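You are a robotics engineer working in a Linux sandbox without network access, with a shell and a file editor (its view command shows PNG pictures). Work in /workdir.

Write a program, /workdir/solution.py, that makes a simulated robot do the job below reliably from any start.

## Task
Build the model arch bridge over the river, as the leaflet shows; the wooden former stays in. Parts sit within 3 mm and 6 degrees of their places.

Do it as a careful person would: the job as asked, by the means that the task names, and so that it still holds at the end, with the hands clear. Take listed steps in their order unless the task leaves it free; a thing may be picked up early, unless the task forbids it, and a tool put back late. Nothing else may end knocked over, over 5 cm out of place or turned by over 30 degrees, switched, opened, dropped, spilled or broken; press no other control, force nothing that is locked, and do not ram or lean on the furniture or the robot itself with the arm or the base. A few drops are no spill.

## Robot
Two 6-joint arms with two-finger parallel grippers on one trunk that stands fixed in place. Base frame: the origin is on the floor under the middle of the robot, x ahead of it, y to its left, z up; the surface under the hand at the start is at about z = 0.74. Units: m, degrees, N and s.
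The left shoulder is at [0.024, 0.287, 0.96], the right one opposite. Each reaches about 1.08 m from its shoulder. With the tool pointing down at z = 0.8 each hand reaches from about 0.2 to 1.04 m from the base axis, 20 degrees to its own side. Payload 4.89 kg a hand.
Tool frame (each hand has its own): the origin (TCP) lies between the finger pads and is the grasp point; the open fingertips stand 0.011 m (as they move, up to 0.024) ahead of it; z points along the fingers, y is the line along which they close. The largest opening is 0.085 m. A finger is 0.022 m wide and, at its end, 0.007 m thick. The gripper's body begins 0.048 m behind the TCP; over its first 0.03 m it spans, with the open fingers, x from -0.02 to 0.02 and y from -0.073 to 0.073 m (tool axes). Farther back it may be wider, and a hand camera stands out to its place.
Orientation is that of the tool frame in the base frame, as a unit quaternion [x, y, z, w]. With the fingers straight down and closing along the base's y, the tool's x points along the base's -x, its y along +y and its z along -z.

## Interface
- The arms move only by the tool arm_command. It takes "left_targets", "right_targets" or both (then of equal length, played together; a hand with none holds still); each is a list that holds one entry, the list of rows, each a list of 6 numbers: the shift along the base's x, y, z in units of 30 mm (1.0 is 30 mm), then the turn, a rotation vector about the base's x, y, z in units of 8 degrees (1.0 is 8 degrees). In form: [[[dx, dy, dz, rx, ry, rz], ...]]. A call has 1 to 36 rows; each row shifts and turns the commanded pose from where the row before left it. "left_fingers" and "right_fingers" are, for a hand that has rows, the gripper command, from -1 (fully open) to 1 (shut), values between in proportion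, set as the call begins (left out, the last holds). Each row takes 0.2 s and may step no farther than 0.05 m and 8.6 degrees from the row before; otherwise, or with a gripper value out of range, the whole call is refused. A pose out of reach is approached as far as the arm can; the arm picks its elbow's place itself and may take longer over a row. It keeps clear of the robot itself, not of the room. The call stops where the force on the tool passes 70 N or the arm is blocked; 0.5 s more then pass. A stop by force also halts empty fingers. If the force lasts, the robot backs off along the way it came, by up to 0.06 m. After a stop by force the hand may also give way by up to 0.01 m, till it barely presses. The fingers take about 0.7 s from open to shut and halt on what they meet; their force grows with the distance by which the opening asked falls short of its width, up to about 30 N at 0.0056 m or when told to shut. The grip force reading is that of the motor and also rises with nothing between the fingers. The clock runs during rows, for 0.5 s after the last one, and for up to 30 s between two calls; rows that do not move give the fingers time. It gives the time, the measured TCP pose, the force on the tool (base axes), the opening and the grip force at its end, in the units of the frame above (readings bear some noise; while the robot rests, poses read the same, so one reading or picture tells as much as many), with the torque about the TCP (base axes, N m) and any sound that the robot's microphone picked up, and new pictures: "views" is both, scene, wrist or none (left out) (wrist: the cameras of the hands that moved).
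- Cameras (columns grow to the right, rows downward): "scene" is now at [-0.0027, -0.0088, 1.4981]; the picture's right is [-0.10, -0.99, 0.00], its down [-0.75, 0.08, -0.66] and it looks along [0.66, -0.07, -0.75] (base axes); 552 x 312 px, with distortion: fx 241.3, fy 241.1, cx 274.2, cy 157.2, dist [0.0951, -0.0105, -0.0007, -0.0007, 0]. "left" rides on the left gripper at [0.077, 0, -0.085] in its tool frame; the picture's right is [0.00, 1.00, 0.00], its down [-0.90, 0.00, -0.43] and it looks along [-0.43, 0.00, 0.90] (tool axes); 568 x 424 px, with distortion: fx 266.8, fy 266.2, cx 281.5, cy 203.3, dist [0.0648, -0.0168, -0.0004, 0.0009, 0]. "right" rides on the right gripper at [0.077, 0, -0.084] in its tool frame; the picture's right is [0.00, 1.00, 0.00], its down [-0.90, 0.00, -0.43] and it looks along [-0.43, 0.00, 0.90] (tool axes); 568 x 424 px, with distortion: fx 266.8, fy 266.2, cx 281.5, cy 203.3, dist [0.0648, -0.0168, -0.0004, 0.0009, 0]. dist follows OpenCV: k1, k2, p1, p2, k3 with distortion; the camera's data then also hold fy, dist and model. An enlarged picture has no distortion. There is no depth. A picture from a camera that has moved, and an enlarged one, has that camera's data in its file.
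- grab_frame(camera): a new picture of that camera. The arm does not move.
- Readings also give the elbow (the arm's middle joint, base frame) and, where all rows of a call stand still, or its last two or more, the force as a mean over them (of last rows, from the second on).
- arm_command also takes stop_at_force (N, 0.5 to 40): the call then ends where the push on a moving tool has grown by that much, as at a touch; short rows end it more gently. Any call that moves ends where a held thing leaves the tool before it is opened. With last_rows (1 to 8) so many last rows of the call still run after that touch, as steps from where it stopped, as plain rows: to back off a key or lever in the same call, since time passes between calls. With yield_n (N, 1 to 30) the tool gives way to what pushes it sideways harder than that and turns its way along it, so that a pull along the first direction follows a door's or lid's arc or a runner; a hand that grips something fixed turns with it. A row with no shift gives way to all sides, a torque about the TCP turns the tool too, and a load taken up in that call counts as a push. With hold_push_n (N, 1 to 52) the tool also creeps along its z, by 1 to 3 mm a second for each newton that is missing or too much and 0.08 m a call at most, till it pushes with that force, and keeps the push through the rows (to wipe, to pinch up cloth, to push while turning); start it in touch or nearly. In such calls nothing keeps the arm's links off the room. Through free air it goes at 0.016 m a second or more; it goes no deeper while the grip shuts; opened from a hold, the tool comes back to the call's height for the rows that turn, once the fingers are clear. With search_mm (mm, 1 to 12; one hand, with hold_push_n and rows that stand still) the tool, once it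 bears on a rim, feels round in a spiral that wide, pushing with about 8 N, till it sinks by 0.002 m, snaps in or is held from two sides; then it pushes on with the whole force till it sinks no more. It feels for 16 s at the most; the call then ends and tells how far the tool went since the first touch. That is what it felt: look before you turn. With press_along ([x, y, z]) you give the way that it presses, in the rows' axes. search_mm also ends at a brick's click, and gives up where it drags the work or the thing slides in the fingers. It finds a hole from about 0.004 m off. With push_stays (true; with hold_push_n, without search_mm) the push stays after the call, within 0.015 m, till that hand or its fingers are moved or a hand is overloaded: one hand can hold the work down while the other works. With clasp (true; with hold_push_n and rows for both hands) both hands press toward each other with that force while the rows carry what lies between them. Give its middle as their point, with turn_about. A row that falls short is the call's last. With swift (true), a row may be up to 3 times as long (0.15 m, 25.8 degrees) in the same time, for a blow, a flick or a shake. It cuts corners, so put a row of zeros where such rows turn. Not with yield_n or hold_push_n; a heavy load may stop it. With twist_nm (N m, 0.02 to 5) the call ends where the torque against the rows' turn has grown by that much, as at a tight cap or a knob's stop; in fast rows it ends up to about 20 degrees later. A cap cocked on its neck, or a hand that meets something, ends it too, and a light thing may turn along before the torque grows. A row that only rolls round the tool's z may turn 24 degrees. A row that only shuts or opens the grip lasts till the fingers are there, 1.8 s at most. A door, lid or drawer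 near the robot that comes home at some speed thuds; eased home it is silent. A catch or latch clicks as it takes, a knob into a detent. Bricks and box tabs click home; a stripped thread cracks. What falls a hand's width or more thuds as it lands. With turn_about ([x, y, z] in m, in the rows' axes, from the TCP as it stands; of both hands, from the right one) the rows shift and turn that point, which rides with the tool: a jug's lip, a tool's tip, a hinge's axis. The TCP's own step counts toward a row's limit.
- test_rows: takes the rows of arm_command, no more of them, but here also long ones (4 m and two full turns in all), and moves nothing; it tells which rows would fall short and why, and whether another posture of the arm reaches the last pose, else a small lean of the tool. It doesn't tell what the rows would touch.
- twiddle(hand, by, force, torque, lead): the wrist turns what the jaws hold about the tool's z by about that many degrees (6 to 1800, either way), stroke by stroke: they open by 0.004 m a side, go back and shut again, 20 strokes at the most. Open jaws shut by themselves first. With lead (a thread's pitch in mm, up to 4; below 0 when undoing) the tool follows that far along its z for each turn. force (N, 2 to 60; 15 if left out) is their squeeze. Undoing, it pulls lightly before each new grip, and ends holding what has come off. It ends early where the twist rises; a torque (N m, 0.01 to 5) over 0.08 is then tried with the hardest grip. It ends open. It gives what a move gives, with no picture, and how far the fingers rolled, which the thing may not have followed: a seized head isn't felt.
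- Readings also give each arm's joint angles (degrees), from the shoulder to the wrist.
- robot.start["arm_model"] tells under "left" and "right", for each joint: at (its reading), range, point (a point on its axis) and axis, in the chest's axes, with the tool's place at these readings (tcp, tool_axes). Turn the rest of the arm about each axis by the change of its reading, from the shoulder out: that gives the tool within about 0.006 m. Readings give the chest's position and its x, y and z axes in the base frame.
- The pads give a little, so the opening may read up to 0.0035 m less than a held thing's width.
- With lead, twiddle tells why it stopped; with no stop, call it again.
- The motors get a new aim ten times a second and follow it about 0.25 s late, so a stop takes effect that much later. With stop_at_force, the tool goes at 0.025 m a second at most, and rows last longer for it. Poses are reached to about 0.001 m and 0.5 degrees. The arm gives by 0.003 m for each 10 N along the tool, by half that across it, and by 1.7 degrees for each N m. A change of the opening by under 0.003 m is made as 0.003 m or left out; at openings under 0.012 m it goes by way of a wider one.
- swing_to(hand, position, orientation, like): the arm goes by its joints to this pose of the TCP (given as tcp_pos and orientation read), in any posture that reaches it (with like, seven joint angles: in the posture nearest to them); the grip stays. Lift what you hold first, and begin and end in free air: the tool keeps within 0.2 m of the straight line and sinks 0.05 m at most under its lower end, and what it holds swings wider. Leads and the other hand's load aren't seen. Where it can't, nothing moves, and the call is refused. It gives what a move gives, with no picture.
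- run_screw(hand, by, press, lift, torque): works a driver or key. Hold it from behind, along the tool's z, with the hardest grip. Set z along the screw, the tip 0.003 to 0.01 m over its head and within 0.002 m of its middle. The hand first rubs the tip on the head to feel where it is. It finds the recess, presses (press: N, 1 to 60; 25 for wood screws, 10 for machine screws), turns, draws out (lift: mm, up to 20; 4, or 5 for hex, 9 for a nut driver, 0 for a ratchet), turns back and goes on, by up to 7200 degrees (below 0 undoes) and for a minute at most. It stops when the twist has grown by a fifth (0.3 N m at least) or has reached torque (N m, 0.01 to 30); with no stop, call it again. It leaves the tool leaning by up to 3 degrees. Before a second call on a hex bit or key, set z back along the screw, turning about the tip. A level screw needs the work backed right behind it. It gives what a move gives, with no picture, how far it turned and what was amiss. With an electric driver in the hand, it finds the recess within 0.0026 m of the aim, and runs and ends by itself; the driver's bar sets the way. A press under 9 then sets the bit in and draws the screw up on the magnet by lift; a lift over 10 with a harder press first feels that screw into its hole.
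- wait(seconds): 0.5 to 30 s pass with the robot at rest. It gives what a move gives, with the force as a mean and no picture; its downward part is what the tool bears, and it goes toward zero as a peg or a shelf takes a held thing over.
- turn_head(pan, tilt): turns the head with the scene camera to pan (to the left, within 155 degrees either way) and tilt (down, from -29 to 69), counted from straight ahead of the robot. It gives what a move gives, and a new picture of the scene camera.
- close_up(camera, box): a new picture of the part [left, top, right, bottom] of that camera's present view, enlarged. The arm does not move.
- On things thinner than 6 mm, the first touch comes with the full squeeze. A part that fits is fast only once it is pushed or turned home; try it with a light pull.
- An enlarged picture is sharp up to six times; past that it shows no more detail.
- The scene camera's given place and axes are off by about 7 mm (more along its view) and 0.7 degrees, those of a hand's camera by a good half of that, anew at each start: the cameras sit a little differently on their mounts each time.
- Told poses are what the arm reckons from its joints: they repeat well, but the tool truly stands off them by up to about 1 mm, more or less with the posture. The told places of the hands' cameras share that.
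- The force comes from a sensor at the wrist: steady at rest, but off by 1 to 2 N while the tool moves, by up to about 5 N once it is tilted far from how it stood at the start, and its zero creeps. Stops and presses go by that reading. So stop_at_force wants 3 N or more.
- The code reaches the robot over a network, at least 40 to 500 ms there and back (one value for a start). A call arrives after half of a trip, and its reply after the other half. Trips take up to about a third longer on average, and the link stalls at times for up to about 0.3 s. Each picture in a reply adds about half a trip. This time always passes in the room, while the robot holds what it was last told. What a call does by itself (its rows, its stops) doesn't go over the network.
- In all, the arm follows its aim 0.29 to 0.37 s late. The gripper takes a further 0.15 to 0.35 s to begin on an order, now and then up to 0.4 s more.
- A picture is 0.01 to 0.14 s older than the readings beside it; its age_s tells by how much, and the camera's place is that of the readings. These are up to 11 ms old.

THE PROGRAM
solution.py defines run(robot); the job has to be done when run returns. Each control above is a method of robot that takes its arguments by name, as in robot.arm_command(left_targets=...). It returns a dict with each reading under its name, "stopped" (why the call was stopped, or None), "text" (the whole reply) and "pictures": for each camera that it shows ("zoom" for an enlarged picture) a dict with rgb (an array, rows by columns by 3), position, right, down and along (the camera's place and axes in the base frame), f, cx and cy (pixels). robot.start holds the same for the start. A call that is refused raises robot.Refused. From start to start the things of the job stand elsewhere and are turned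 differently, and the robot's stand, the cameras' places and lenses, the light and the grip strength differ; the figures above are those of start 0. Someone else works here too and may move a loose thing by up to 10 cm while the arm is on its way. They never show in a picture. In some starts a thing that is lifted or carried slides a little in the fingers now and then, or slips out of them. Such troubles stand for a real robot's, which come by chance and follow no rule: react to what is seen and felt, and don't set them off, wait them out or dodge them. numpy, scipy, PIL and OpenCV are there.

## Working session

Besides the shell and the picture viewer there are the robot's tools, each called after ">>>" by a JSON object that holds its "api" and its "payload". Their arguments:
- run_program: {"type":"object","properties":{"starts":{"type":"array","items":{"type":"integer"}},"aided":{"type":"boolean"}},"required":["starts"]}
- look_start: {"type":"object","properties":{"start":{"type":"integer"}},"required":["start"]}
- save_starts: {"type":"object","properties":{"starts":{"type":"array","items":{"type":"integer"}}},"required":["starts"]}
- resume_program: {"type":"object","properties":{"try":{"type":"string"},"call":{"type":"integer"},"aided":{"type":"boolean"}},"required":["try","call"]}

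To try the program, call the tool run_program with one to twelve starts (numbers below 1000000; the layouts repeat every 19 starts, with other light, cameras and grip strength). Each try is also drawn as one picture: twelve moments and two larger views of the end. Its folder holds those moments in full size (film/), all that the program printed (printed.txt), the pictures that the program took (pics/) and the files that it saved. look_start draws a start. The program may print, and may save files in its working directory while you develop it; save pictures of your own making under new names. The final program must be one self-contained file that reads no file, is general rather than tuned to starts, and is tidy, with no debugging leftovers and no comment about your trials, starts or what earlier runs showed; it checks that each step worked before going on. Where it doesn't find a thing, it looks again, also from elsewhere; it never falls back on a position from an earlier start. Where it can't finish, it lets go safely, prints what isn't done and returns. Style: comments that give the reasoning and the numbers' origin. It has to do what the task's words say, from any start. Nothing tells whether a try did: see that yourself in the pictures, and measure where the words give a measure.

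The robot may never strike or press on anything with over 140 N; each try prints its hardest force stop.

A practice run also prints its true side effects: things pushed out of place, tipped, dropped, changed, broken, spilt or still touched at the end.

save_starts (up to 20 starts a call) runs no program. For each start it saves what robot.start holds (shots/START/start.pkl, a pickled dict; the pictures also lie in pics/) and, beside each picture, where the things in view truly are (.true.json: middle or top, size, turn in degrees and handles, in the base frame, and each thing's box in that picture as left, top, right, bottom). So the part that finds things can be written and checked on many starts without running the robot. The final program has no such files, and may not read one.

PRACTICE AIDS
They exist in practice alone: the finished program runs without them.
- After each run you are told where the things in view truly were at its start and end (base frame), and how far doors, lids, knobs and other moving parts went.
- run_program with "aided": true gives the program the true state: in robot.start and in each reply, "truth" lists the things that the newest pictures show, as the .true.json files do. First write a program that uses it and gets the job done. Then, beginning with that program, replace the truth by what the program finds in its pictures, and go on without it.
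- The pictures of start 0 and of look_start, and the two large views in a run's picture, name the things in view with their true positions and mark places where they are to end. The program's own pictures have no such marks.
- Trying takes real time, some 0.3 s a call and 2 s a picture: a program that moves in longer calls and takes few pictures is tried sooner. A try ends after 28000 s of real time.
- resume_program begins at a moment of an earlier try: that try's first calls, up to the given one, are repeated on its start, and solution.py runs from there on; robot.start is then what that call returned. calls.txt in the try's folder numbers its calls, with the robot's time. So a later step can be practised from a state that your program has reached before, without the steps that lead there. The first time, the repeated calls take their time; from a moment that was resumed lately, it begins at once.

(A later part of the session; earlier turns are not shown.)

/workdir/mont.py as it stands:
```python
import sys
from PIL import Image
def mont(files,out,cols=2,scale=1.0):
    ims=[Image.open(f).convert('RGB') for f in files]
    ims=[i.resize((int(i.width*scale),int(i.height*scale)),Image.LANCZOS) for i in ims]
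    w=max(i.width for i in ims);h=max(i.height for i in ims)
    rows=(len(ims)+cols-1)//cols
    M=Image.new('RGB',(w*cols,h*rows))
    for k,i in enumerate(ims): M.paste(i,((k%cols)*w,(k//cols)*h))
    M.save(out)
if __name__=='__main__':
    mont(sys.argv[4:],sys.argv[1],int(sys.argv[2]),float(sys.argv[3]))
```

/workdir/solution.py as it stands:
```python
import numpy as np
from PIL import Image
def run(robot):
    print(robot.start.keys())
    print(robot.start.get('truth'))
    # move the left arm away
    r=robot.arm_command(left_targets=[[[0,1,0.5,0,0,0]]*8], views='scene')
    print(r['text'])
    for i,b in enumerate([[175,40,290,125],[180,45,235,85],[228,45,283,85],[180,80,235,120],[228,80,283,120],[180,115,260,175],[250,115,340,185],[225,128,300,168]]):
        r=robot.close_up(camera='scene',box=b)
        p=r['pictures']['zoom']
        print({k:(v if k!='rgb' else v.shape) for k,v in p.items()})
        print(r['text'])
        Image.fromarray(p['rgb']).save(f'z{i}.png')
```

View /workdir/v/a.png

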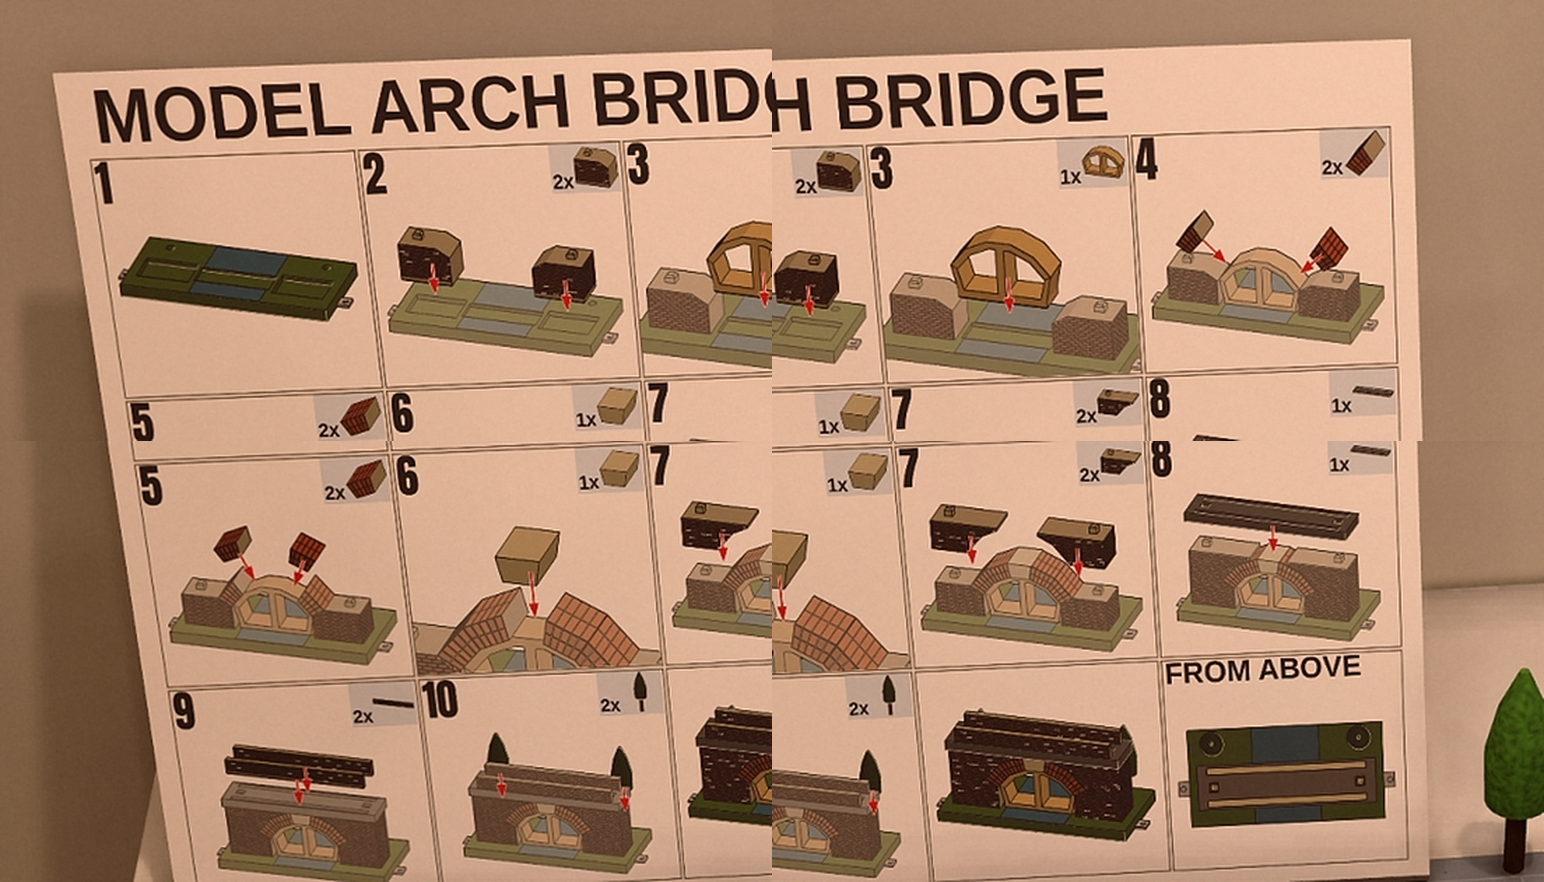

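View /workdir/v/b.png

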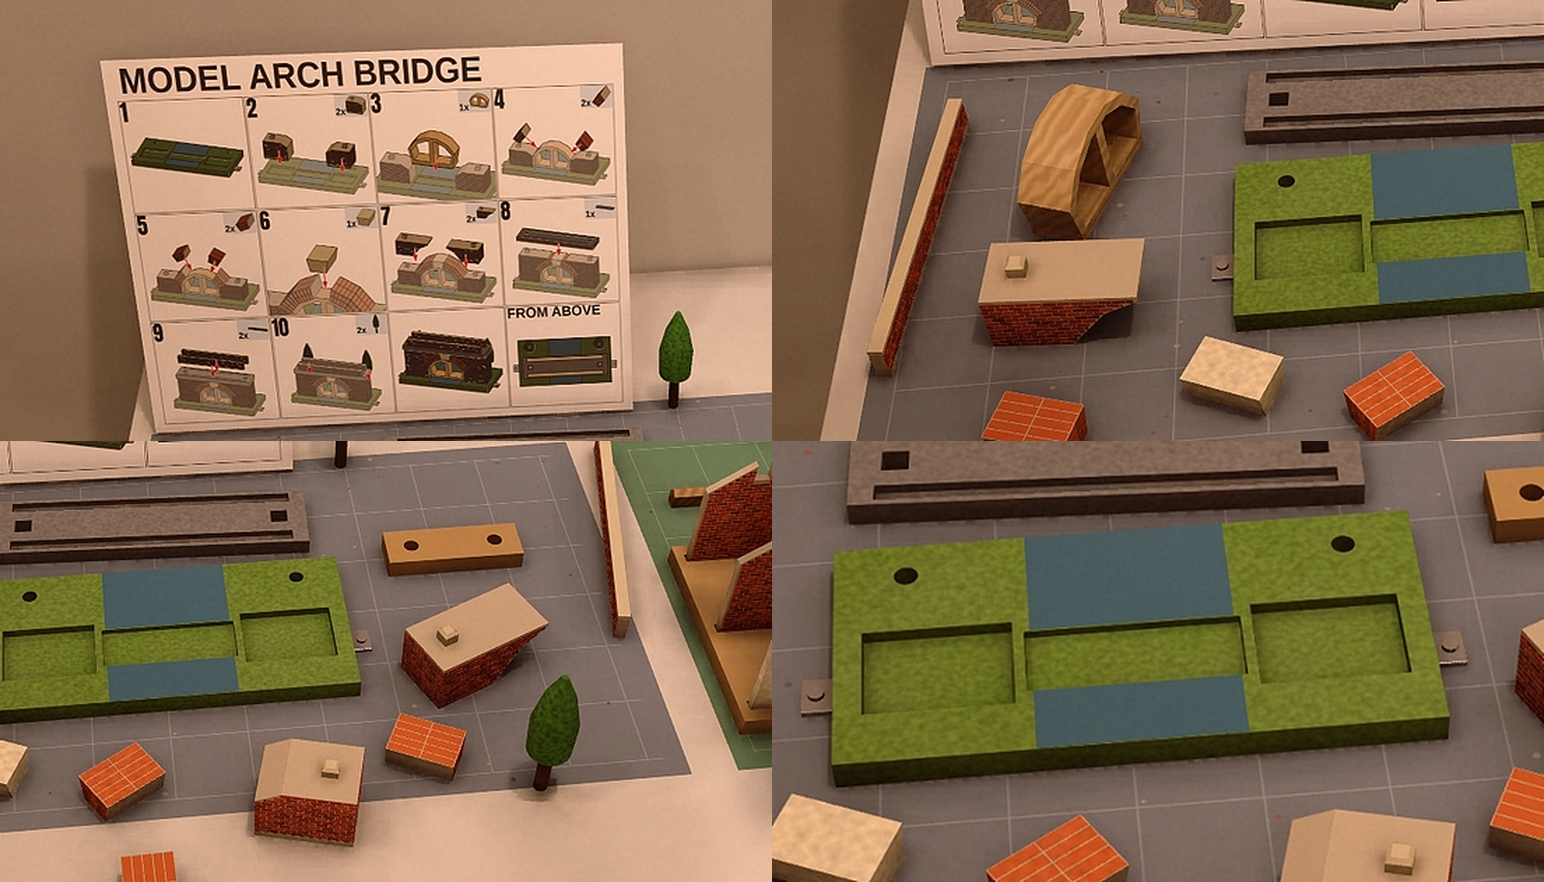

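```bash
cd /workdir; python3 - <<'EOF'
import json,glob,collections
import numpy as np
D=collections.defaultdict(list)
for s in range(19):
    T={}
    for c in ['scene','left','right']:
        for t in json.load(open(f'shots/{s}/pics/000_{c}.true.json'))['things']:
            T[(t['name'],tuple(t['centre']))]=t
    print('start',s,len(T))
    for t in T.values():
        D[t['name']].append((s,t['centre'],t['size'],t['yaw'],t['tilt'],t['foot_top_z']))
for n,l in D.items():
    print(n,len(l))
    if len(l)>=15:
        print('  sizes',set(tuple(x[2]) for x in l),'tilt',set(x[4] for x in l),'z',set(tuple(x[5]) for x in l))
        c=np.array([x[1] for x in l]);print('  ',c.min(0),c.max(0))
        print('  ',' '.join(f'{x[0]}:({x[1][0]:.2f},{x[1][1]:.2f},{x[3]:.0f})' for x in l))
EOF
python3 - <<'EOF'
from PIL import Image
ims=[Image.open(f'/workdir/shots/{s}/pics/000_scene.png').crop((140,30,440,240)).resize((510,357),Image.LANCZOS) for s in range(19)]
for j,rng in enumerate([range(0,9),range(9,19)]):
    M=Image.new('RGB',(510*3,357*((len(rng)+2)//3)))
    for k,s in enumerate(rng): M.paste(ims[s],((k%3)*510,(k//3)*357))
    M.save(f'/workdir/v/l{j}.png')
EOF
```

```text
start 0 16
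start 1 16
start 2 16
start 3 16
start 4 16
start 5 16
start 6 16
start 7 16
start 8 16
start 9 16
start 10 16
start 11 16
start 12 16
start 13 16
start 14 16
start 15 16
start 16 16
start 17 16
start 18 16
brick abutment 38
  sizes {(0.06, 0.044, 0.051)} tilt {0} z {(0.74, 0.791)}
   [ 0.441 -0.334  0.765] [0.853 0.303 0.765]
   0:(0.47,0.12,152) 0:(0.56,-0.10,-105) 1:(0.61,0.16,146) 1:(0.44,-0.33,38) 2:(0.53,0.15,-94) 2:(0.64,-0.05,92) 3:(0.49,0.15,-21) 3:(0.54,-0.09,42) 4:(0.70,0.21,96) 4:(0.69,-0.23,24) 5:(0.72,0.26,16) 5:(0.62,-0.20,-155) 6:(0.67,0.26,-73) 6:(0.50,-0.11,95) 7:(0.72,0.21,175) 7:(0.62,-0.13,165) 8:(0.55,0.20,-100) 8:(0.60,0.04,115) 9:(0.66,0.19,14) 9:(0.55,-0.19,-164) 10:(0.59,0.12,118) 10:(0.59,-0.05,111) 11:(0.62,0.19,156) 11:(0.68,-0.24,-97) 12:(0.72,0.30,-147) 12:(0.73,-0.19,-104) 13:(0.63,0.18,-2) 13:(0.60,-0.25,-152) 14:(0.85,0.14,15) 14:(0.58,-0.26,162) 15:(0.63,0.30,178) 15:(0.72,-0.27,-136) 16:(0.47,0.08,25) 16:(0.52,-0.24,172) 17:(0.62,0.29,90) 17:(0.62,-0.11,-110) 18:(0.55,0.18,-162) 18:(0.58,-0.11,35)
curved brick spandrel 38
  sizes {(0.084, 0.043, 0.046)} tilt {0} z {(0.74, 0.786)}
   [ 0.448 -0.306  0.763] [0.876 0.344 0.763]
   0:(0.68,0.18,87) 0:(0.68,-0.23,115) 1:(0.77,0.15,5) 1:(0.67,-0.27,105) 2:(0.74,0.32,107) 2:(0.71,-0.09,-84) 3:(0.65,0.24,15) 3:(0.67,-0.19,-72) 4:(0.78,0.18,107) 4:(0.80,-0.22,15) 5:(0.82,0.22,87) 5:(0.81,-0.20,70) 6:(0.76,0.29,116) 6:(0.68,-0.15,121) 7:(0.80,0.18,102) 7:(0.72,-0.12,141) 8:(0.70,0.34,8) 8:(0.76,-0.10,-93) 9:(0.58,0.09,-71) 9:(0.72,-0.20,-74) 10:(0.67,0.24,-99) 10:(0.65,-0.20,87) 11:(0.71,0.18,83) 11:(0.45,-0.02,-29) 12:(0.62,0.28,120) 12:(0.80,-0.14,91) 13:(0.78,0.10,7) 13:(0.79,-0.30,167) 14:(0.60,0.09,1) 14:(0.88,-0.31,-92) 15:(0.85,0.26,64) 15:(0.54,-0.30,52) 16:(0.58,0.11,149) 16:(0.71,-0.24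,91) 17:(0.69,0.33,84) 17:(0.70,-0.08,92) 18:(0.83,0.34,-165) 18:(0.78,-0.10,116)
wooden arch former 19
  sizes {(0.099, 0.032, 0.06)} tilt {0} z {(0.74, 0.8)}
   [ 0.575 -0.026  0.77 ] [0.968 0.353 0.77 ]
   0:(0.78,0.18,-20) 1:(0.74,0.22,6) 2:(0.84,0.35,-179) 3:(0.82,0.31,-91) 4:(0.61,-0.03,-172) 5:(0.89,0.21,-86) 6:(0.85,0.28,-127) 7:(0.88,0.17,-86) 8:(0.87,0.28,94) 9:(0.88,0.21,-35) 10:(0.79,0.22,-78) 11:(0.80,0.17,-80) 12:(0.91,0.26,91) 13:(0.57,0.05,82) 14:(0.97,0.12,-127) 15:(0.78,0.23,-90) 16:(0.76,0.17,-56) 17:(0.82,0.33,157) 18:(0.65,0.19,-66)
brick arch segment 76
  sizes {(0.031, 0.043, 0.018)} tilt {0} z {(0.74, 0.758)}
   [ 0.448 -0.364  0.749] [0.962 0.387 0.749]
   0:(0.59,0.01,33) 0:(0.60,-0.18,153) 0:(0.51,-0.01,-88) 0:(0.59,0.19,162) 1:(0.45,-0.16,133) 1:(0.54,-0.06,10) 1:(0.53,0.12,105) 1:(0.48,-0.01,98) 2:(0.55,0.39,31) 2:(0.63,0.29,-175) 2:(0.61,0.07,101) 2:(0.56,-0.02,-153) 3:(0.60,0.13,107) 3:(0.52,0.04,153) 3:(0.82,0.21,-60) 3:(0.57,-0.19,52) 4:(0.86,0.13,-9) 4:(0.74,-0.36,-98) 4:(0.57,0.14,-131) 4:(0.60,-0.27,49) 5:(0.96,0.23,-26) 5:(0.69,-0.11,152) 5:(0.57,0.20,87) 5:(0.73,-0.03,-10) 6:(0.85,0.04,-176) 6:(0.60,-0.14,157) 6:(0.66,0.18,131) 6:(0.64,0.03,34) 7:(0.69,0.01,17) 7:(0.61,0.02,-49) 7:(0.94,0.14,-155) 7:(0.60,0.15,57) 8:(0.65,0.25,-94) 8:(0.67,-0.04,-169) 8:(0.57,0.34,74) 8:(0.61,0.17,-166) 9:(0.59,-0.06,-117) 9:(0.96,-0.18,161) 9:(0.56,0.21,-44) 9:(0.66,0.06,-85) 10:(0.91,0.25,101) 10:(0.51,0.08,28) 10:(0.47,0.17,66) 10:(0.47,-0.06,-5) 11:(0.58,0.05,83) 11:(0.53,-0.29,117) 11:(0.52,0.12,54) 11:(0.60,-0.20,35) 12:(0.63,0.11,-138) 12:(0.55,-0.18,50) 12:(0.84,0.27,-168) 12:(0.62,-0.02,62) 13:(0.69,0.05,-64) 13:(0.56,-0.12,-80) 13:(0.63,-0.17,-69) 13:(0.66,-0.09,-40) 14:(0.75,0.05,-111) 14:(0.75,-0.04,22) 14:(0.67,-0.04,24) 14:(0.57,-0.16,-8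) 15:(0.63,0.23,-41) 15:(0.66,-0.15,64) 15:(0.72,0.24,158) 15:(0.61,0.14,92) 16:(0.51,-0.12,134) 16:(0.59,-0.29,-15) 16:(0.59,0.00,8) 16:(0.90,-0.27,52) 17:(0.58,0.18,-152) 17:(0.47,-0.11,-170) 17:(0.50,0.27,-28) 17:(0.61,0.01,3) 18:(0.69,0.38,171) 18:(0.66,-0.11,-118) 18:(0.94,0.25,-141) 18:(0.71,0.30,52)
keystone 19
  sizes {(0.031, 0.046, 0.018)} tilt {0} z {(0.74, 0.758)}
   [ 0.505 -0.318  0.749] [1.    0.277 0.749]
   0:(0.62,0.09,-25) 1:(0.55,-0.18,37) 2:(0.51,0.28,94) 3:(0.62,-0.03,-44) 4:(0.63,0.04,-56) 5:(0.66,0.10,93) 6:(0.66,0.12,85) 7:(0.76,-0.27,-37) 8:(0.68,0.19,46) 9:(0.64,-0.26,86) 10:(0.52,-0.19,68) 11:(0.53,-0.08,1) 12:(0.70,-0.07,100) 13:(0.91,0.14,-166) 14:(1.00,-0.32,120) 15:(0.53,0.06,79) 16:(0.59,-0.10,160) 17:(0.62,0.12,-172) 18:(0.61,0.08,-150)
road deck 19
  sizes {(0.224, 0.055, 0.012)} tilt {0} z {(0.74, 0.752)}
   [ 0.545 -0.11   0.746] [1.    0.178 0.746]
   0:(0.83,-0.03,-93) 1:(0.78,-0.02,-86) 2:(0.84,0.18,98) 3:(0.84,-0.00,-83) 4:(0.94,0.10,-88) 5:(0.94,0.03,-94) 6:(0.55,0.09,78) 7:(0.94,-0.11,-85) 8:(0.88,0.09,-94) 9:(0.89,0.02,-88) 10:(0.86,-0.00,-89) 11:(0.83,-0.01,-85) 12:(0.94,0.07,-90) 13:(0.93,-0.03,104) 14:(1.00,-0.11,-91) 15:(0.84,-0.07,-89) 16:(0.84,-0.02,-86) 17:(0.83,0.11,-89) 18:(0.94,0.09,-92)
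parapet wall 38
  sizes {(0.2, 0.009, 0.022)} tilt {0} z {(0.74, 0.762)}
   [ 0.49  -0.387  0.751] [0.98  0.416 0.751]
   0:(0.74,0.27,-6) 0:(0.79,-0.35,-11) 1:(0.68,0.27,3) 1:(0.78,-0.36,179) 2:(0.81,0.41,-10) 2:(0.77,-0.19,-4) 3:(0.58,0.31,7) 3:(0.49,-0.26,11) 4:(0.87,0.27,11) 4:(0.88,-0.33,0) 5:(0.90,0.31,6) 5:(0.98,-0.25,17) 6:(0.74,0.37,-8) 6:(0.77,-0.24,168) 7:(0.84,0.27,5) 7:(0.73,-0.34,-7) 8:(0.75,0.41,-168) 8:(0.63,-0.15,42) 9:(0.80,0.30,170) 9:(0.80,-0.30,10) 10:(0.73,0.32,2) 10:(0.59,-0.27,175) 11:(0.78,0.27,10) 11:(0.76,-0.33,166) 12:(0.72,0.10,88) 12:(0.89,0.06,-90) 13:(0.89,0.20,12) 13:(0.79,-0.39,175) 14:(0.86,0.22,-8) 14:(0.86,-0.38,-7) 15:(0.51,0.21,69) 15:(0.55,-0.13,-99) 16:(0.70,0.26,-12) 16:(0.73,-0.32,0) 17:(0.69,0.42,4) 17:(0.76,-0.21,1) 18:(0.82,0.41,-2) 18:(0.88,-0.19,3)
model poplar tree 38
  sizes {(0.03, 0.03, 0.102)} tilt {0} z {(0.74, 0.842)}
   [ 0.497 -0.362  0.791] [0.989 0.268 0.791]
   0:(0.89,-0.17,177) 0:(0.57,-0.25,131) 1:(0.59,-0.24,99) 1:(0.80,-0.22,-81) 2:(0.50,-0.09,-9) 2:(0.58,0.16,10) 3:(0.85,-0.22,134) 3:(0.85,-0.30,47) 4:(0.62,-0.10,-5) 4:(0.93,-0.16,171) 5:(0.73,0.09,157) 5:(0.61,0.04,67) 6:(0.87,0.17,-96) 6:(0.82,-0.07,-2) 7:(0.96,-0.28,89) 7:(0.51,-0.10,137) 8:(0.81,-0.01,-79) 8:(0.52,0.04,40) 9:(0.70,-0.11,15) 9:(0.82,-0.11,131) 10:(0.87,-0.26,9) 10:(0.86,-0.18,70) 11:(0.59,-0.10,108) 11:(0.72,-0.16,-154) 12:(0.92,-0.16,136) 12:(0.58,-0.09,-1) 13:(0.69,-0.34,-42) 13:(0.91,-0.21,-123) 14:(0.75,-0.15,136) 14:(0.68,-0.12,-91) 15:(0.80,-0.31,173) 15:(0.73,-0.17,53) 16:(0.73,-0.36,-38) 16:(0.61,-0.19,-147) 17:(0.84,-0.04,71) 17:(0.83,-0.14,41) 18:(0.86,0.27,111) 18:(0.99,-0.14,-165)
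plastered partition 16
  sizes {(0.071, 0.006, 0.092)} tilt {0} z {(0.744, 0.836)}
   [ 0.611 -0.483  0.79 ] [ 0.761 -0.283  0.79 ]
   0:(0.61,-0.43,-90) 2:(0.61,-0.28,-90) 4:(0.71,-0.43,-90) 5:(0.71,-0.38,-90) 6:(0.66,-0.33,-90) 7:(0.71,-0.43,-90) 8:(0.66,-0.28,-90) 9:(0.66,-0.38,-90) 10:(0.61,-0.38,-90) 11:(0.61,-0.43,-90) 12:(0.71,-0.33,-90) 13:(0.71,-0.48,-90) 14:(0.76,-0.48,-90) 15:(0.61,-0.38,-90) 16:(0.61,-0.43,-90) 18:(0.71,-0.28,-90)
brick gable 3
```

View /workdir/v/l0.png

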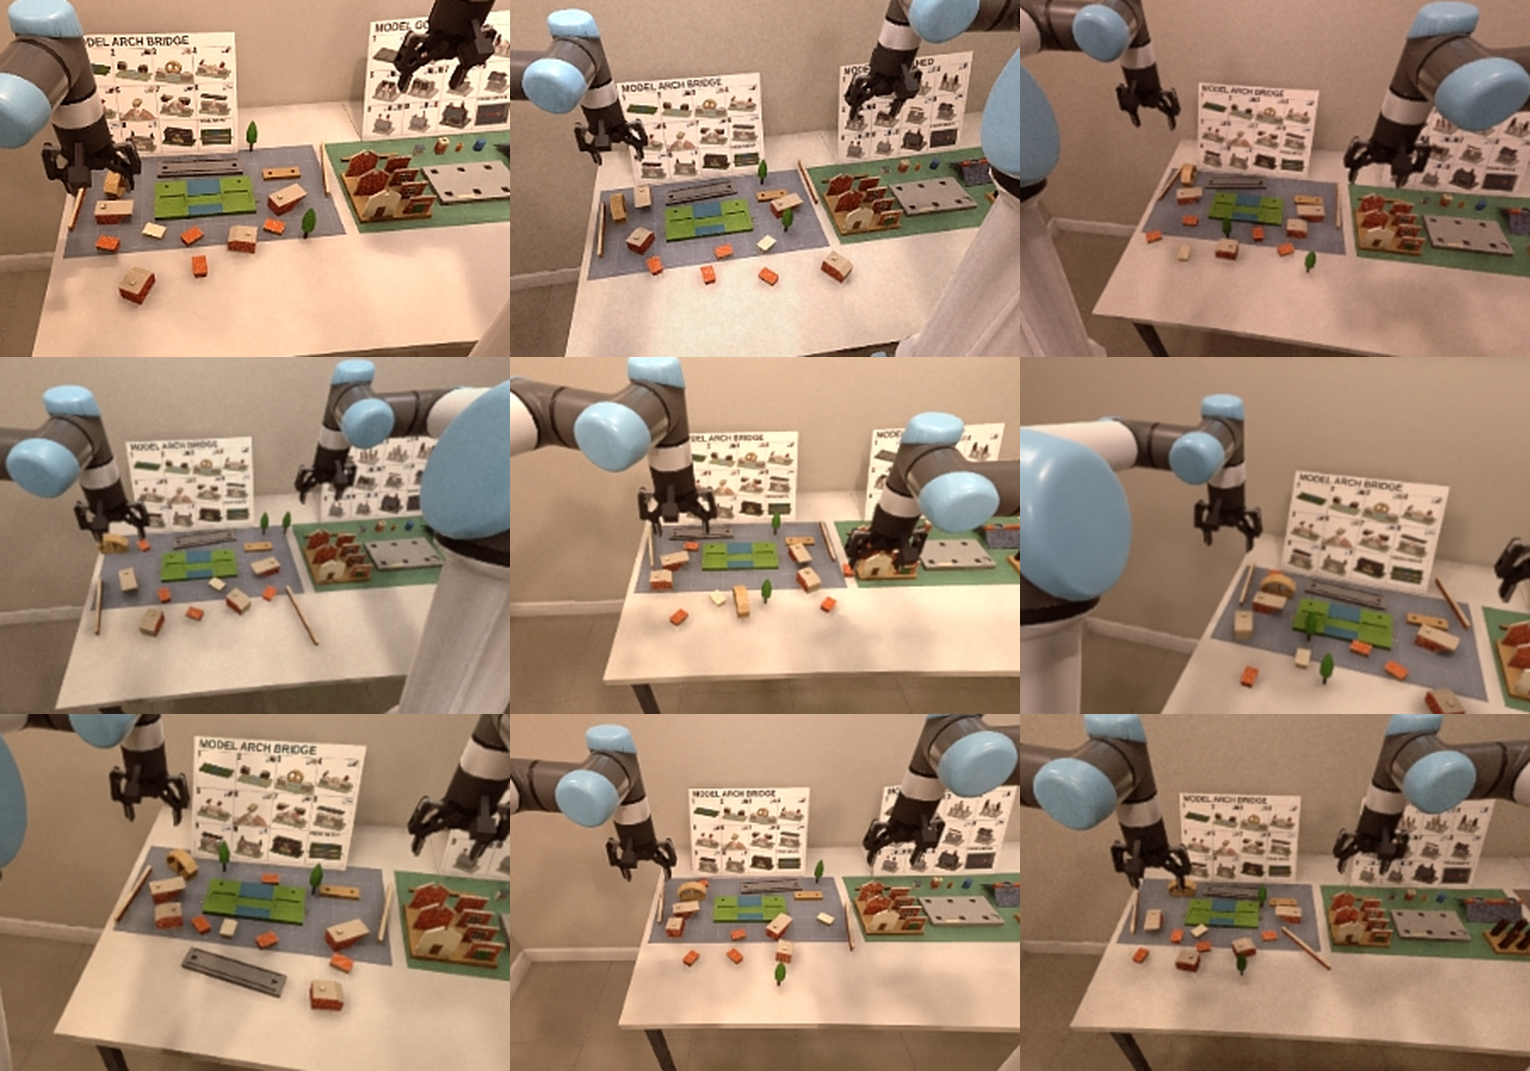

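View /workdir/v/l1.png

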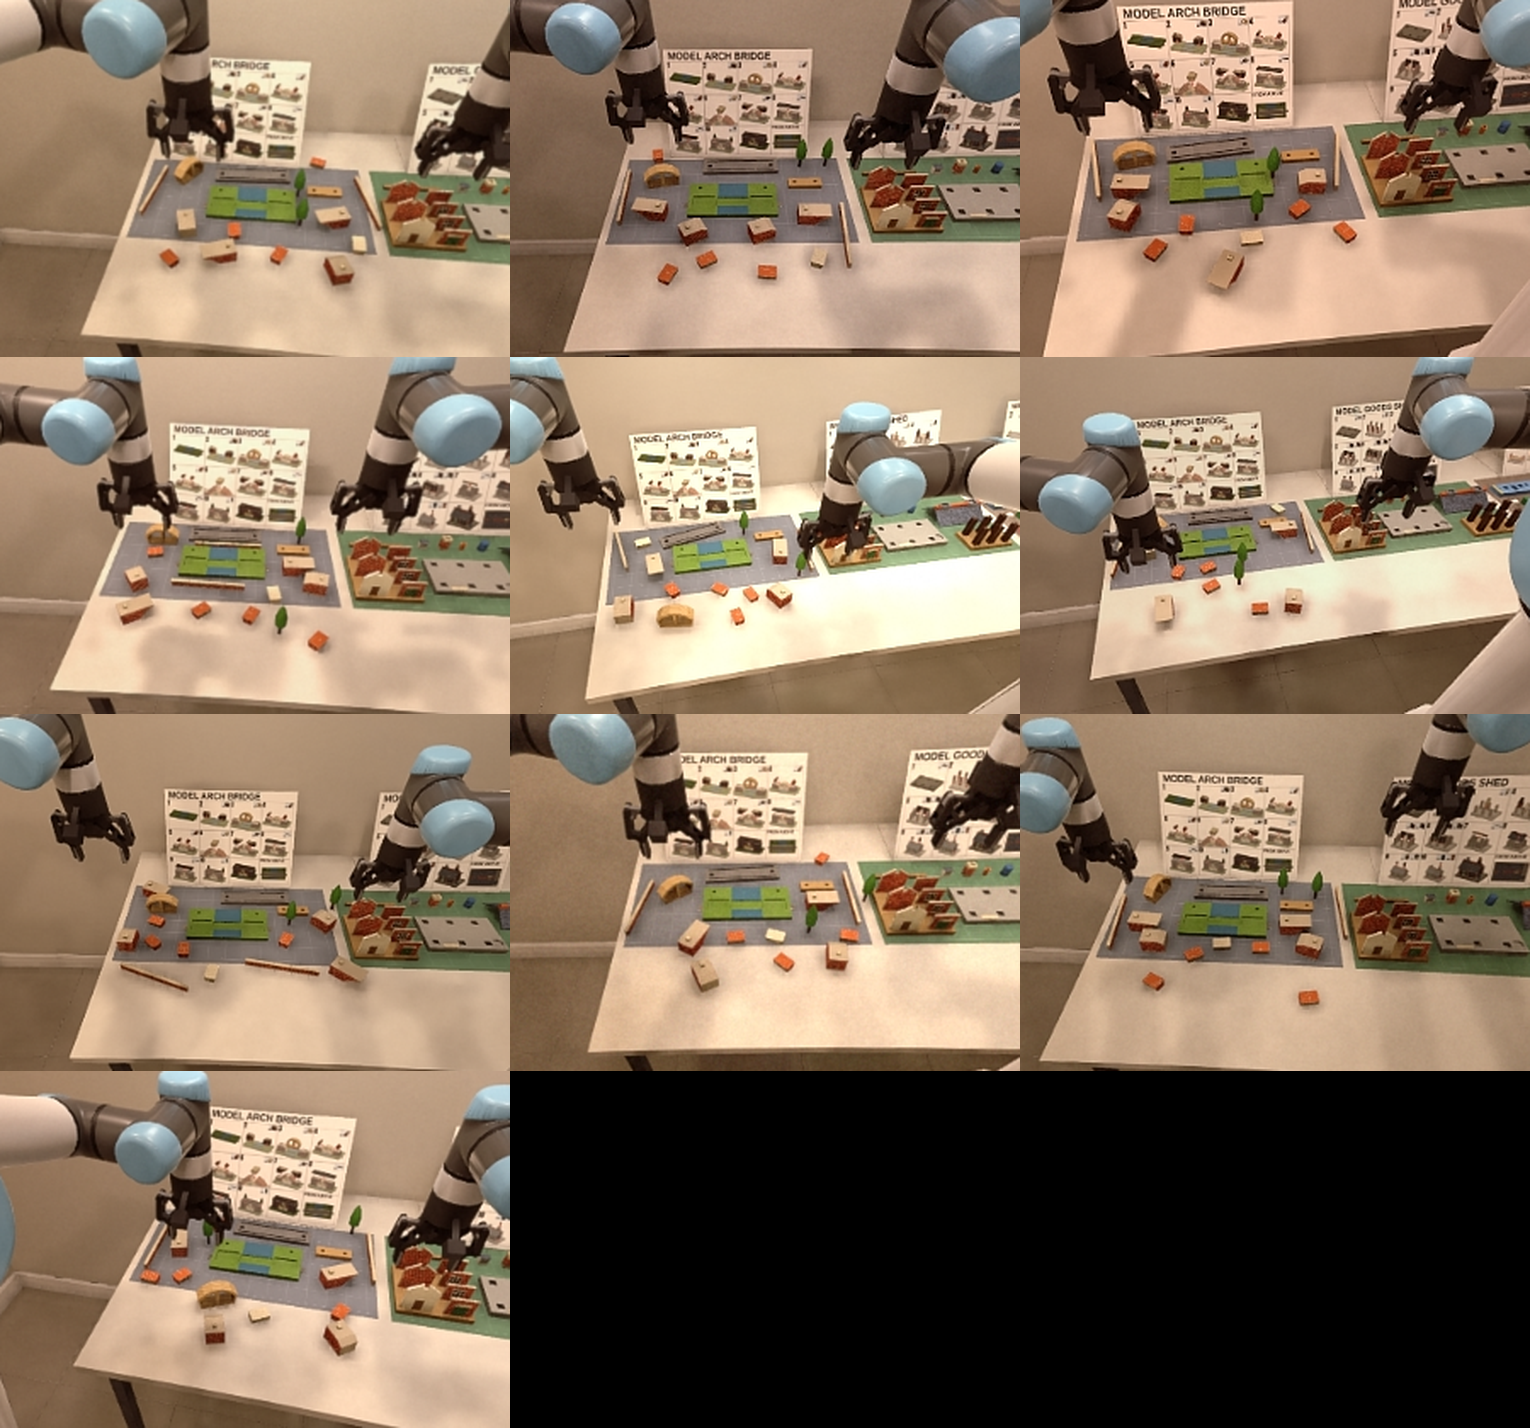

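```bash
cd /workdir
cat > devlib.py <<'EOF'
import numpy as np, pickle
from scipy.spatial.transform import Rotation as Rot
DOWN=np.diag([-1.,1,-1])
def Rz(a): return Rot.from_euler('z',a,degrees=True).as_matrix()
def Ry(a): return Rot.from_euler('y',a,degrees=True).as_matrix()
def Rx(a): return Rot.from_euler('x',a,degrees=True).as_matrix()
def tool(yaw,tilt=0,roll=0): return Rz(yaw)@DOWN@Ry(tilt)@Rx(roll)
class Dev:
    def __init__(s,robot):
        s.r=robot; s.last=robot.start; s.log=[]
    def pose(s,h): return np.array(s.last[h+'_tcp_pos']),Rot.from_quat(s.last[h+'_orientation']).as_matrix()
    def move(s,h,p,R,step=0.04,ang=8,hold=1,**k):
        while True:
            p0,R0=s.pose(h)
            d=np.array(p)-p0; w=Rot.from_matrix(R@R0.T).as_rotvec(degrees=True)
            n=int(max(1,np.ceil(np.linalg.norm(d)/step),np.ceil(np.linalg.norm(w)/ang)))
            m=min(n,36-hold)
            rows=[list(d/n/0.03)+list(w/n/8)]*m+[[0]*6]*hold
            s.last=s.r.arm_command(**{h+'_targets':[rows]},**k)
            if m==n or s.last['stopped']: break
        p1,R1=s.pose(h)
        print('move',h,np.round(p,4),'err mm',np.round((p1-p)*1000,2),'deg',np.round(Rot.from_matrix(R1@R.T).as_rotvec(degrees=True),2),s.last['stopped'],s.last['clock'],s.last[h+'_joint angles'],s.last[h+'_wrist_force'],s.last[h+'_opening'])
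        return s.last
    def keep(s,tag,h,pic):
        p,R=s.pose(h) if h!='scene' else (None,None)
        s.log.append(dict(tag=tag,hand=h,p=p,R=R,pic=pic,opening=s.last.get(h+'_opening'),joints=s.last.get(h+'_joint angles')))
    def grab(s,h,tag=''):
        r=s.r.grab_frame(camera=h); s.keep(tag,h,r['pictures'][h]); return r['pictures'][h]
    def zoom(s,h,box,tag=''):
        r=s.r.close_up(camera=h,box=[int(b) for b in box]); s.keep(tag,h,r['pictures']['zoom']); return r['pictures']['zoom']
    def save(s): pickle.dump(s.log,open('log.pkl','wb'))
def look_pose(target,dist,yaw,tilt=0,roll=0,up=10):
    "tool pose whose camera sees target 'up' degrees above the picture's middle"
    R=tool(yaw,tilt,roll)
    a=np.radians(25.5-up)
    ray=np.array([-np.sin(a),0,np.cos(a)])
    return np.array(target)-R@(np.array([.077,0,-.085])+ray*dist),R
EOF
cat devlib.py > solution.py; cat >> solution.py <<'EOF'
def run(robot):
    d=Dev(robot)
    d.move('left',[0.45,0.45,1.05],tool(0))
    h='right'
    B=[0.72,-0.02,0.75]
    p,R=d.pose(h)
    for yaw,tilt,roll,dist in [(0,0,0,.27),(0,15,0,.27),(0,-20,0,.3),(45,0,0,.27),(90,0,0,.27),(90,-25,0,.3),(0,0,0,.38),(-45,0,0,.27),(-90,0,0,.27),(-90,-25,0,.3),(0,15,20,.28),(0,15,-20,.28)]:
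        p,R=look_pose(B,dist,yaw,tilt,roll)
        d.move(h,p,R,hold=2)
        d.grab(h,'base')
        if yaw==0 and roll==0 and tilt>=0 and dist<.3:
            for c in (200,280,360): d.zoom(h,[c-60,100,c+60,200],'basez')
        else: d.zoom(h,[130,40,430,270],'basez')
    d.save()
EOF
python3 - <<'EOF'
import sys; sys.path.insert(0,'/workdir')
from devlib import *
for yaw,tilt,roll,dist in [(0,0,0,.27),(0,15,0,.27),(0,-20,0,.3),(45,0,0,.27),(90,0,0,.27),(90,-25,0,.3),(0,0,0,.38),(-45,0,0,.27),(-90,0,0,.27),(-90,-25,0,.3),(0,15,20,.28),(0,15,-20,.28)]:
    p,R=look_pose([0.72,-0.02,0.75],dist,yaw,tilt,roll); print(p.round(3),R[:,2].round(2),(p+R@[.077,0,-.085]).round(3))
EOF
```

```text
[ 0.725 -0.02   0.925] [ 0.  0. -1.] [ 0.648 -0.02   1.01 ]
[ 0.77  -0.02   0.918] [-0.26  0.   -0.97] [ 0.718 -0.02   1.02 ]
[ 0.647 -0.02   0.941] [ 0.34  0.   -0.94] [ 0.546 -0.02   0.994]
[ 0.723 -0.017  0.925] [ 0.  0. -1.] [ 0.669 -0.071  1.01 ]
[ 0.72  -0.015  0.925] [ 0.  0. -1.] [ 0.72  -0.092  1.01 ]
[ 0.72  -0.109  0.934] [ 0.    0.42 -0.91] [ 0.72  -0.215  0.978]
[ 0.695 -0.02   1.031] [ 0.  0. -1.] [ 0.618 -0.02   1.116]
[ 0.723 -0.023  0.925] [ 0.  0. -1.] [0.669 0.031 1.01 ]
[ 0.72  -0.025  0.925] [ 0.  0. -1.] [0.72  0.052 1.01 ]
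[0.72  0.069 0.934] [ 0.   -0.42 -0.91] [0.72  0.175 0.978]
[0.767 0.043 0.917] [-0.24 -0.34 -0.91] [0.713 0.072 1.014]
[ 0.767 -0.083  0.917] [-0.24  0.34 -0.91] [ 0.713 -0.112  1.014]
```

>>> {"api": "run_program", "payload": {"starts": [0]}}

```text
start 0: the program ran to its end; ended at 36 s after 41 calls; force stops 0; side effects: none; picture: runs/004_start0/film.png
truly, at the start (base frame, m): brick abutment middle [0.473, 0.123, 0.765], turned 152.0 degrees; curved brick spandrel middle [0.68, 0.181, 0.763], turned 87.0 degrees; brick abutment middle [0.565, -0.105, 0.765], turned -105.0 degrees; curved brick spandrel middle [0.678, -0.23, 0.763], turned 115.0 degrees; wooden arch former middle [0.78, 0.179, 0.77], turned -20.0 degrees; brick arch segment middle [0.594, 0.007, 0.749], turned 33.0 degrees; brick arch segment middle [0.601, -0.184, 0.749], turned 153.0 degrees; brick arch segment middle [0.511, -0.005, 0.749], turned -88.0 degrees; brick arch segment middle [0.592, 0.194, 0.749], turned 162.0 degrees; keystone middle [0.617, 0.092, 0.749], turned -25.0 degrees; road deck middle [0.83, -0.026, 0.746], turned -93.0 degrees; parapet wall middle [0.744, 0.27, 0.751], turned -6.0 degrees; parapet wall middle [0.789, -0.354, 0.751], turned -11.0 degrees; model poplar tree middle [0.89, -0.173, 0.791], turned 177.0 degrees; model poplar tree middle [0.571, -0.252, 0.791], turned 131.0 degrees; plastered partition middle [0.611, -0.433, 0.79], turned -90.0 degrees
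truly, at the end (base frame, m): brick abutment middle [0.473, 0.123, 0.765], turned 152.0 degrees; curved brick spandrel middle [0.68, 0.181, 0.763], turned 87.0 degrees; brick abutment middle [0.565, -0.105, 0.765], turned -105.0 degrees; curved brick spandrel middle [0.678, -0.23, 0.763], turned 115.0 degrees; wooden arch former middle [0.78, 0.179, 0.77], turned -20.0 degrees; brick arch segment middle [0.594, 0.007, 0.749], turned 33.0 degrees; brick arch segment middle [0.601, -0.184, 0.749], turned 153.0 degrees; brick arch segment middle [0.511, -0.005, 0.749], turned -88.0 degrees; brick arch segment middle [0.592, 0.194, 0.749], turned 162.0 degrees; keystone middle [0.617, 0.092, 0.749], turned -25.0 degrees; road deck middle [0.83, -0.026, 0.746], turned -93.0 degrees; parapet wall middle [0.744, 0.27, 0.751], turned -6.0 degrees; parapet wall middle [0.789, -0.354, 0.751], turned -11.0 degrees; model poplar tree middle [0.89, -0.173, 0.791], turned 177.0 degrees; model poplar tree middle [0.571, -0.252, 0.791], turned 131.0 degrees; bridge leaflet middle [0.986, 0.072, 0.873], turned -92.0 degrees
move left [0.45 0.45 1.05] err mm [-0.8  0.2  0.3] deg [ 0.   -0.23  0.  ] None 2.5 [-24.5, -16.2, 0.0, 117.4, 101.3, 89.9, -24.6] [0.6, -0.3, -0.9] 0.0853
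move right [ 0.7248 -0.02    0.9252] err mm [ 0.05 -0.4  -1.18] deg [ 0.    0.   -0.11] None 6.1 [21.1, 42.4, 0.0, 63.5, 106.0, 90.0, 21.1] [0.2, -0.5, 0.0] 0.0853
move right [ 0.77  -0.02   0.918] err mm [-0.02  0.    0.34] deg [ 0.   -0.07  0.  ] None 8.2 [18.5, 60.6, 0.0, 28.2, 74.6, 85.3, 17.9] [-0.5, 0.0, 0.7] 0.0853
move right [ 0.6472 -0.02    0.9407] err mm [-0.42 -0.5   0.3 ] deg [0.23 0.08 0.04] None 11.0 [26.3, 27.5, 0.0, 93.1, 138.7, 98.5, 24.9] [1.3, -0.9, -0.1] 0.0853
move right [ 0.7234 -0.0166  0.9252] err mm [-0.33  0.37 -0.58] deg [ 0.04 -0.11  0.03] None 13.9 [21.4, 42.5, 0.0, 63.3, 105.9, 90.1, -23.7] [-0.2, -0.1, -0.2] 0.0853
move right [ 0.72   -0.0152  0.9252] err mm [0.6  0.25 0.12] deg [ 0.08 -0.08  0.  ] None 16.5 [21.6, 42.2, 0.0, 63.7, 106.1, 89.9, -68.5] [0.6, 0.0, 0.0] 0.0853
move right [ 0.72   -0.1091  0.9336] err mm [-0.4   0.13  0.47] deg [ 0.08 -0.24 -0.05] None 18.8 [6.4, 32.1, 0.0, 84.1, 119.4, 65.1, -82.9] [0.1, 0.4, -0.2] 0.0853
move right [ 0.6954 -0.02    1.0312] err mm [-0.75 -0.4  -0.38] deg [0.34 0.   0.23] None 22.7 [21.8, 35.5, 0.0, 59.3, 95.0, 89.7, 21.5] [0.5, 0.1, -0.1] 0.0853
move right [ 0.7234 -0.0234  0.9252] err mm [0.67 0.13 0.62] deg [ 0.19  0.17 -0.03] None 25.3 [20.8, 42.1, 0.0, 63.8, 105.8, 89.8, 65.8] [0.0, -0.1, 0.5] 0.0853
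move right [ 0.72   -0.0248  0.9252] err mm [-0.2  -0.15 -0.68] deg [-0.08  0.24 -0.  ] None 28.0 [20.9, 41.6, 0.0, 64.8, 106.2, 90.0, 110.8] [0.4, 0.1, -0.2] 0.0853
move right [0.72   0.0691 0.9336] err mm [-0.5  -0.13  0.47] deg [-0.24 -0.27 -0.11] None 30.3 [33.2, 66.4, 0.0, 16.5, 68.7, 110.9, 126.0] [0.4, -0.4, -0.4] 0.0853
move right [0.767  0.0432 0.9172] err mm [-28.25  13.09   8.71] deg [ -8.27 -27.2  -48.22] None 32.6 [30.0, 72.5, 0.0, 4.2, 62.5, 104.7, 82.7] [-0.2, -0.2, -0.1] 0.0853
move right [ 0.767  -0.0832  0.9172] err mm [-0.85  0.21  0.31] deg [-0.23  0.01  0.23] None 36.1 [8.9, 47.9, 0.0, 54.9, 91.1, 68.1, 9.1] [-0.5, 0.7, 0.6] 0.0853
```

```bash
cd /workdir; cat > vw.py <<'EOF'
import pickle,sys
from PIL import Image,ImageDraw
def show(pics,out,cols=3,scale=1.0,labels=None):
    ims=[Image.fromarray(p) for p in pics]
    ims=[i.resize((int(i.width*scale),int(i.height*scale)),Image.LANCZOS) for i in ims]
    w=max(i.width for i in ims);h=max(i.height for i in ims)
    M=Image.new('RGB',(w*cols,h*((len(ims)+cols-1)//cols)))
    for k,i in enumerate(ims):
        if labels is not None: ImageDraw.Draw(i).text((3,3),str(labels[k]),fill=(0,255,255))
        M.paste(i,((k%cols)*w,(k//cols)*h))
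    M.save(out)
if __name__=='__main__':
    L=pickle.load(open(sys.argv[1],'rb'))
    idx=[int(a) for a in sys.argv[5:]]
    show([L[i]['pic']['rgb'] for i in idx],sys.argv[2],int(sys.argv[3]),float(sys.argv[4]),idx)
EOF
python3 vw.py runs/004_start0/log.pkl v/a.png 3 0.9 0 1 2 3 4 6 12 13 15; python3 -c "
import pickle
for i,e in enumerate(pickle.load(open('runs/004_start0/log.pkl','rb'))): print(i,e['tag'],e['pic']['rgb'].shape,e['pic']['f'],e['pic']['cx'],e['pic']['cy'],(e['R'].T@(e['pic']['position']-e['p'])).round(4),(e['R'].T@e['pic']['along']).round(4),(e['R'].T@e['pic']['right']).round(4))"
```

```text
0 base (424, 568, 3) 266.8 281.5 203.3 [ 0.0784  0.0004 -0.0842] [-4.305e-01  5.000e-04  9.026e-01] [-1.e-04  1.e+00 -6.e-04]
1 basez (421, 568, 3) 1131.9 624.9 434.9 [ 0.0785  0.0005 -0.0842] [-4.305e-01  6.000e-04  9.026e-01] [ 0.e+00  1.e+00 -7.e-04]
2 basez (421, 568, 3) 1131.9 290.3 434.9 [ 0.0785  0.0005 -0.0842] [-4.306e-01  6.000e-04  9.026e-01] [ 0.e+00  1.e+00 -7.e-04]
3 basez (421, 568, 3) 1132.8 -43.9 435.0 [ 0.0785  0.0005 -0.0841] [-4.306e-01  6.000e-04  9.026e-01] [ 0.e+00  1.e+00 -6.e-04]
4 base (424, 568, 3) 266.8 281.5 203.3 [ 0.0783  0.0006 -0.0838] [-4.293e-01 -2.000e-04  9.032e-01] [-0.e+00  1.e+00  1.e-04]
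5 basez (421, 568, 3) 1131.9 624.9 434.9 [ 0.0782  0.0006 -0.0838] [-4.292e-01 -2.000e-04  9.032e-01] [-1.e-04  1.e+00  2.e-04]
6 basez (421, 568, 3) 1131.9 290.3 434.9 [ 0.0783  0.0006 -0.0838] [-4.293e-01 -3.000e-04  9.032e-01] [-1.e-04  1.e+00  2.e-04]
7 basez (421, 568, 3) 1132.8 -43.9 435.0 [ 0.0783  0.0006 -0.0839] [-4.293e-01 -2.000e-04  9.031e-01] [-0.e+00  1.e+00  1.e-04]
8 base (424, 568, 3) 266.8 281.5 203.3 [ 0.0784  0.0007 -0.0845] [-4.300e-01 -7.000e-04  9.028e-01] [5.e-04 1.e+00 9.e-04]
9 basez (421, 568, 3) 495.6 286.9 297.4 [ 0.0784  0.0007 -0.0846] [-4.300e-01 -7.000e-04  9.029e-01] [5.e-04 1.e+00 9.e-04]
10 base (424, 568, 3) 266.8 281.5 203.3 [ 0.0774  0.0016 -0.0842] [-4.294e-01 -4.000e-04  9.031e-01] [1.2e-03 1.0e+00 9.0e-04]
11 basez (421, 568, 3) 495.6 286.9 297.4 [ 0.0773  0.0017 -0.0842] [-4.295e-01 -4.000e-04  9.031e-01] [0.0011 1.     0.001 ]
12 base (424, 568, 3) 266.8 281.5 203.3 [ 0.0762  0.0015 -0.0841] [-4.304e-01  5.000e-04  9.026e-01] [ 2.e-04  1.e+00 -5.e-04]
13 basez (421, 568, 3) 495.6 286.9 297.4 [ 0.0762  0.0015 -0.0841] [-4.303e-01  5.000e-04  9.026e-01] [ 0.e+00  1.e+00 -5.e-04]
14 base (424, 568, 3) 266.8 281.5 203.3 [ 0.0762  0.0016 -0.0842] [-4.295e-01 -2.000e-04  9.030e-01] [0.e+00 1.e+00 3.e-04]
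15 basez (421, 568, 3) 495.6 286.9 297.4 [ 0.0762  0.0016 -0.0842] [-4.293e-01 -1.000e-04  9.031e-01] [1.e-04 1.e+00 1.e-04]
16 base (424, 568, 3) 266.8 281.5 203.3 [ 0.0778  0.0003 -0.0844] [-4.300e-01 -8.000e-04  9.028e-01] [0.0014 1.     0.0015]
17 basez (421, 568, 3) 495.6 286.9 297.4 [ 0.0778  0.0003 -0.0844] [-4.300e-01 -7.000e-04  9.028e-01] [0.0016 1.     0.0015]
18 base (424, 568, 3) 266.8 281.5 203.3 [ 0.0783 -0.0009 -0.0842] [-0.4302 -0.      0.9028] [6.0000e-04 1.0001e+00 3.0000e-04]
19 basez (421, 568, 3) 495.6 286.9 297.4 [ 0.0783 -0.0009 -0.0842] [-4.302e-01  1.000e-04  9.027e-01] [7.0000e-04 1.0001e+00 3.0000e-04]
20 base (424, 568, 3) 266.8 281.5 203.3 [ 0.0773 -0.0016 -0.0842] [-4.306e-01 -4.000e-04  9.026e-01] [5.e-04 1.e+00 6.e-04]
21 basez (421, 568, 3) 495.6 286.9 297.4 [ 0.0773 -0.0016 -0.0842] [-4.305e-01 -3.000e-04  9.026e-01] [6.e-04 1.e+00 6.e-04]
22 base (424, 568, 3) 266.8 281.5 203.3 [ 0.0777 -0.0013 -0.0847] [-0.4292 -0.001   0.9032] [3.0e-04 1.0e+00 1.3e-03]
23 basez (421, 568, 3) 495.6 286.9 297.4 [ 0.0777 -0.0013 -0.0847] [-0.4291 -0.0012  0.9032] [3.0e-04 1.0e+00 1.5e-03]
24 base (424, 568, 3) 266.8 281.5 203.3 [ 0.0782 -0.0008 -0.0846] [-4.294e-01 -4.000e-04  9.031e-01] [1.e-03 1.e+00 9.e-04]
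25 basez (421, 568, 3) 495.6 286.9 297.4 [ 0.0782 -0.001  -0.0847] [-4.294e-01  3.000e-04  9.032e-01] [2.3e-03 1.0e+00 7.0e-04]
26 base (424, 568, 3) 266.8 281.5 203.3 [ 0.0782  0.0004 -0.0837] [-4.309e-01  6.000e-04  9.024e-01] [-5.0000e-04  1.0001e+00 -9.0000e-04]
27 basez (421, 568, 3) 495.6 286.9 297.4 [ 0.0782  0.0003 -0.0838] [-4.309e-01  5.000e-04  9.024e-01] [-7.e-04  1.e+00 -8.e-04]
```

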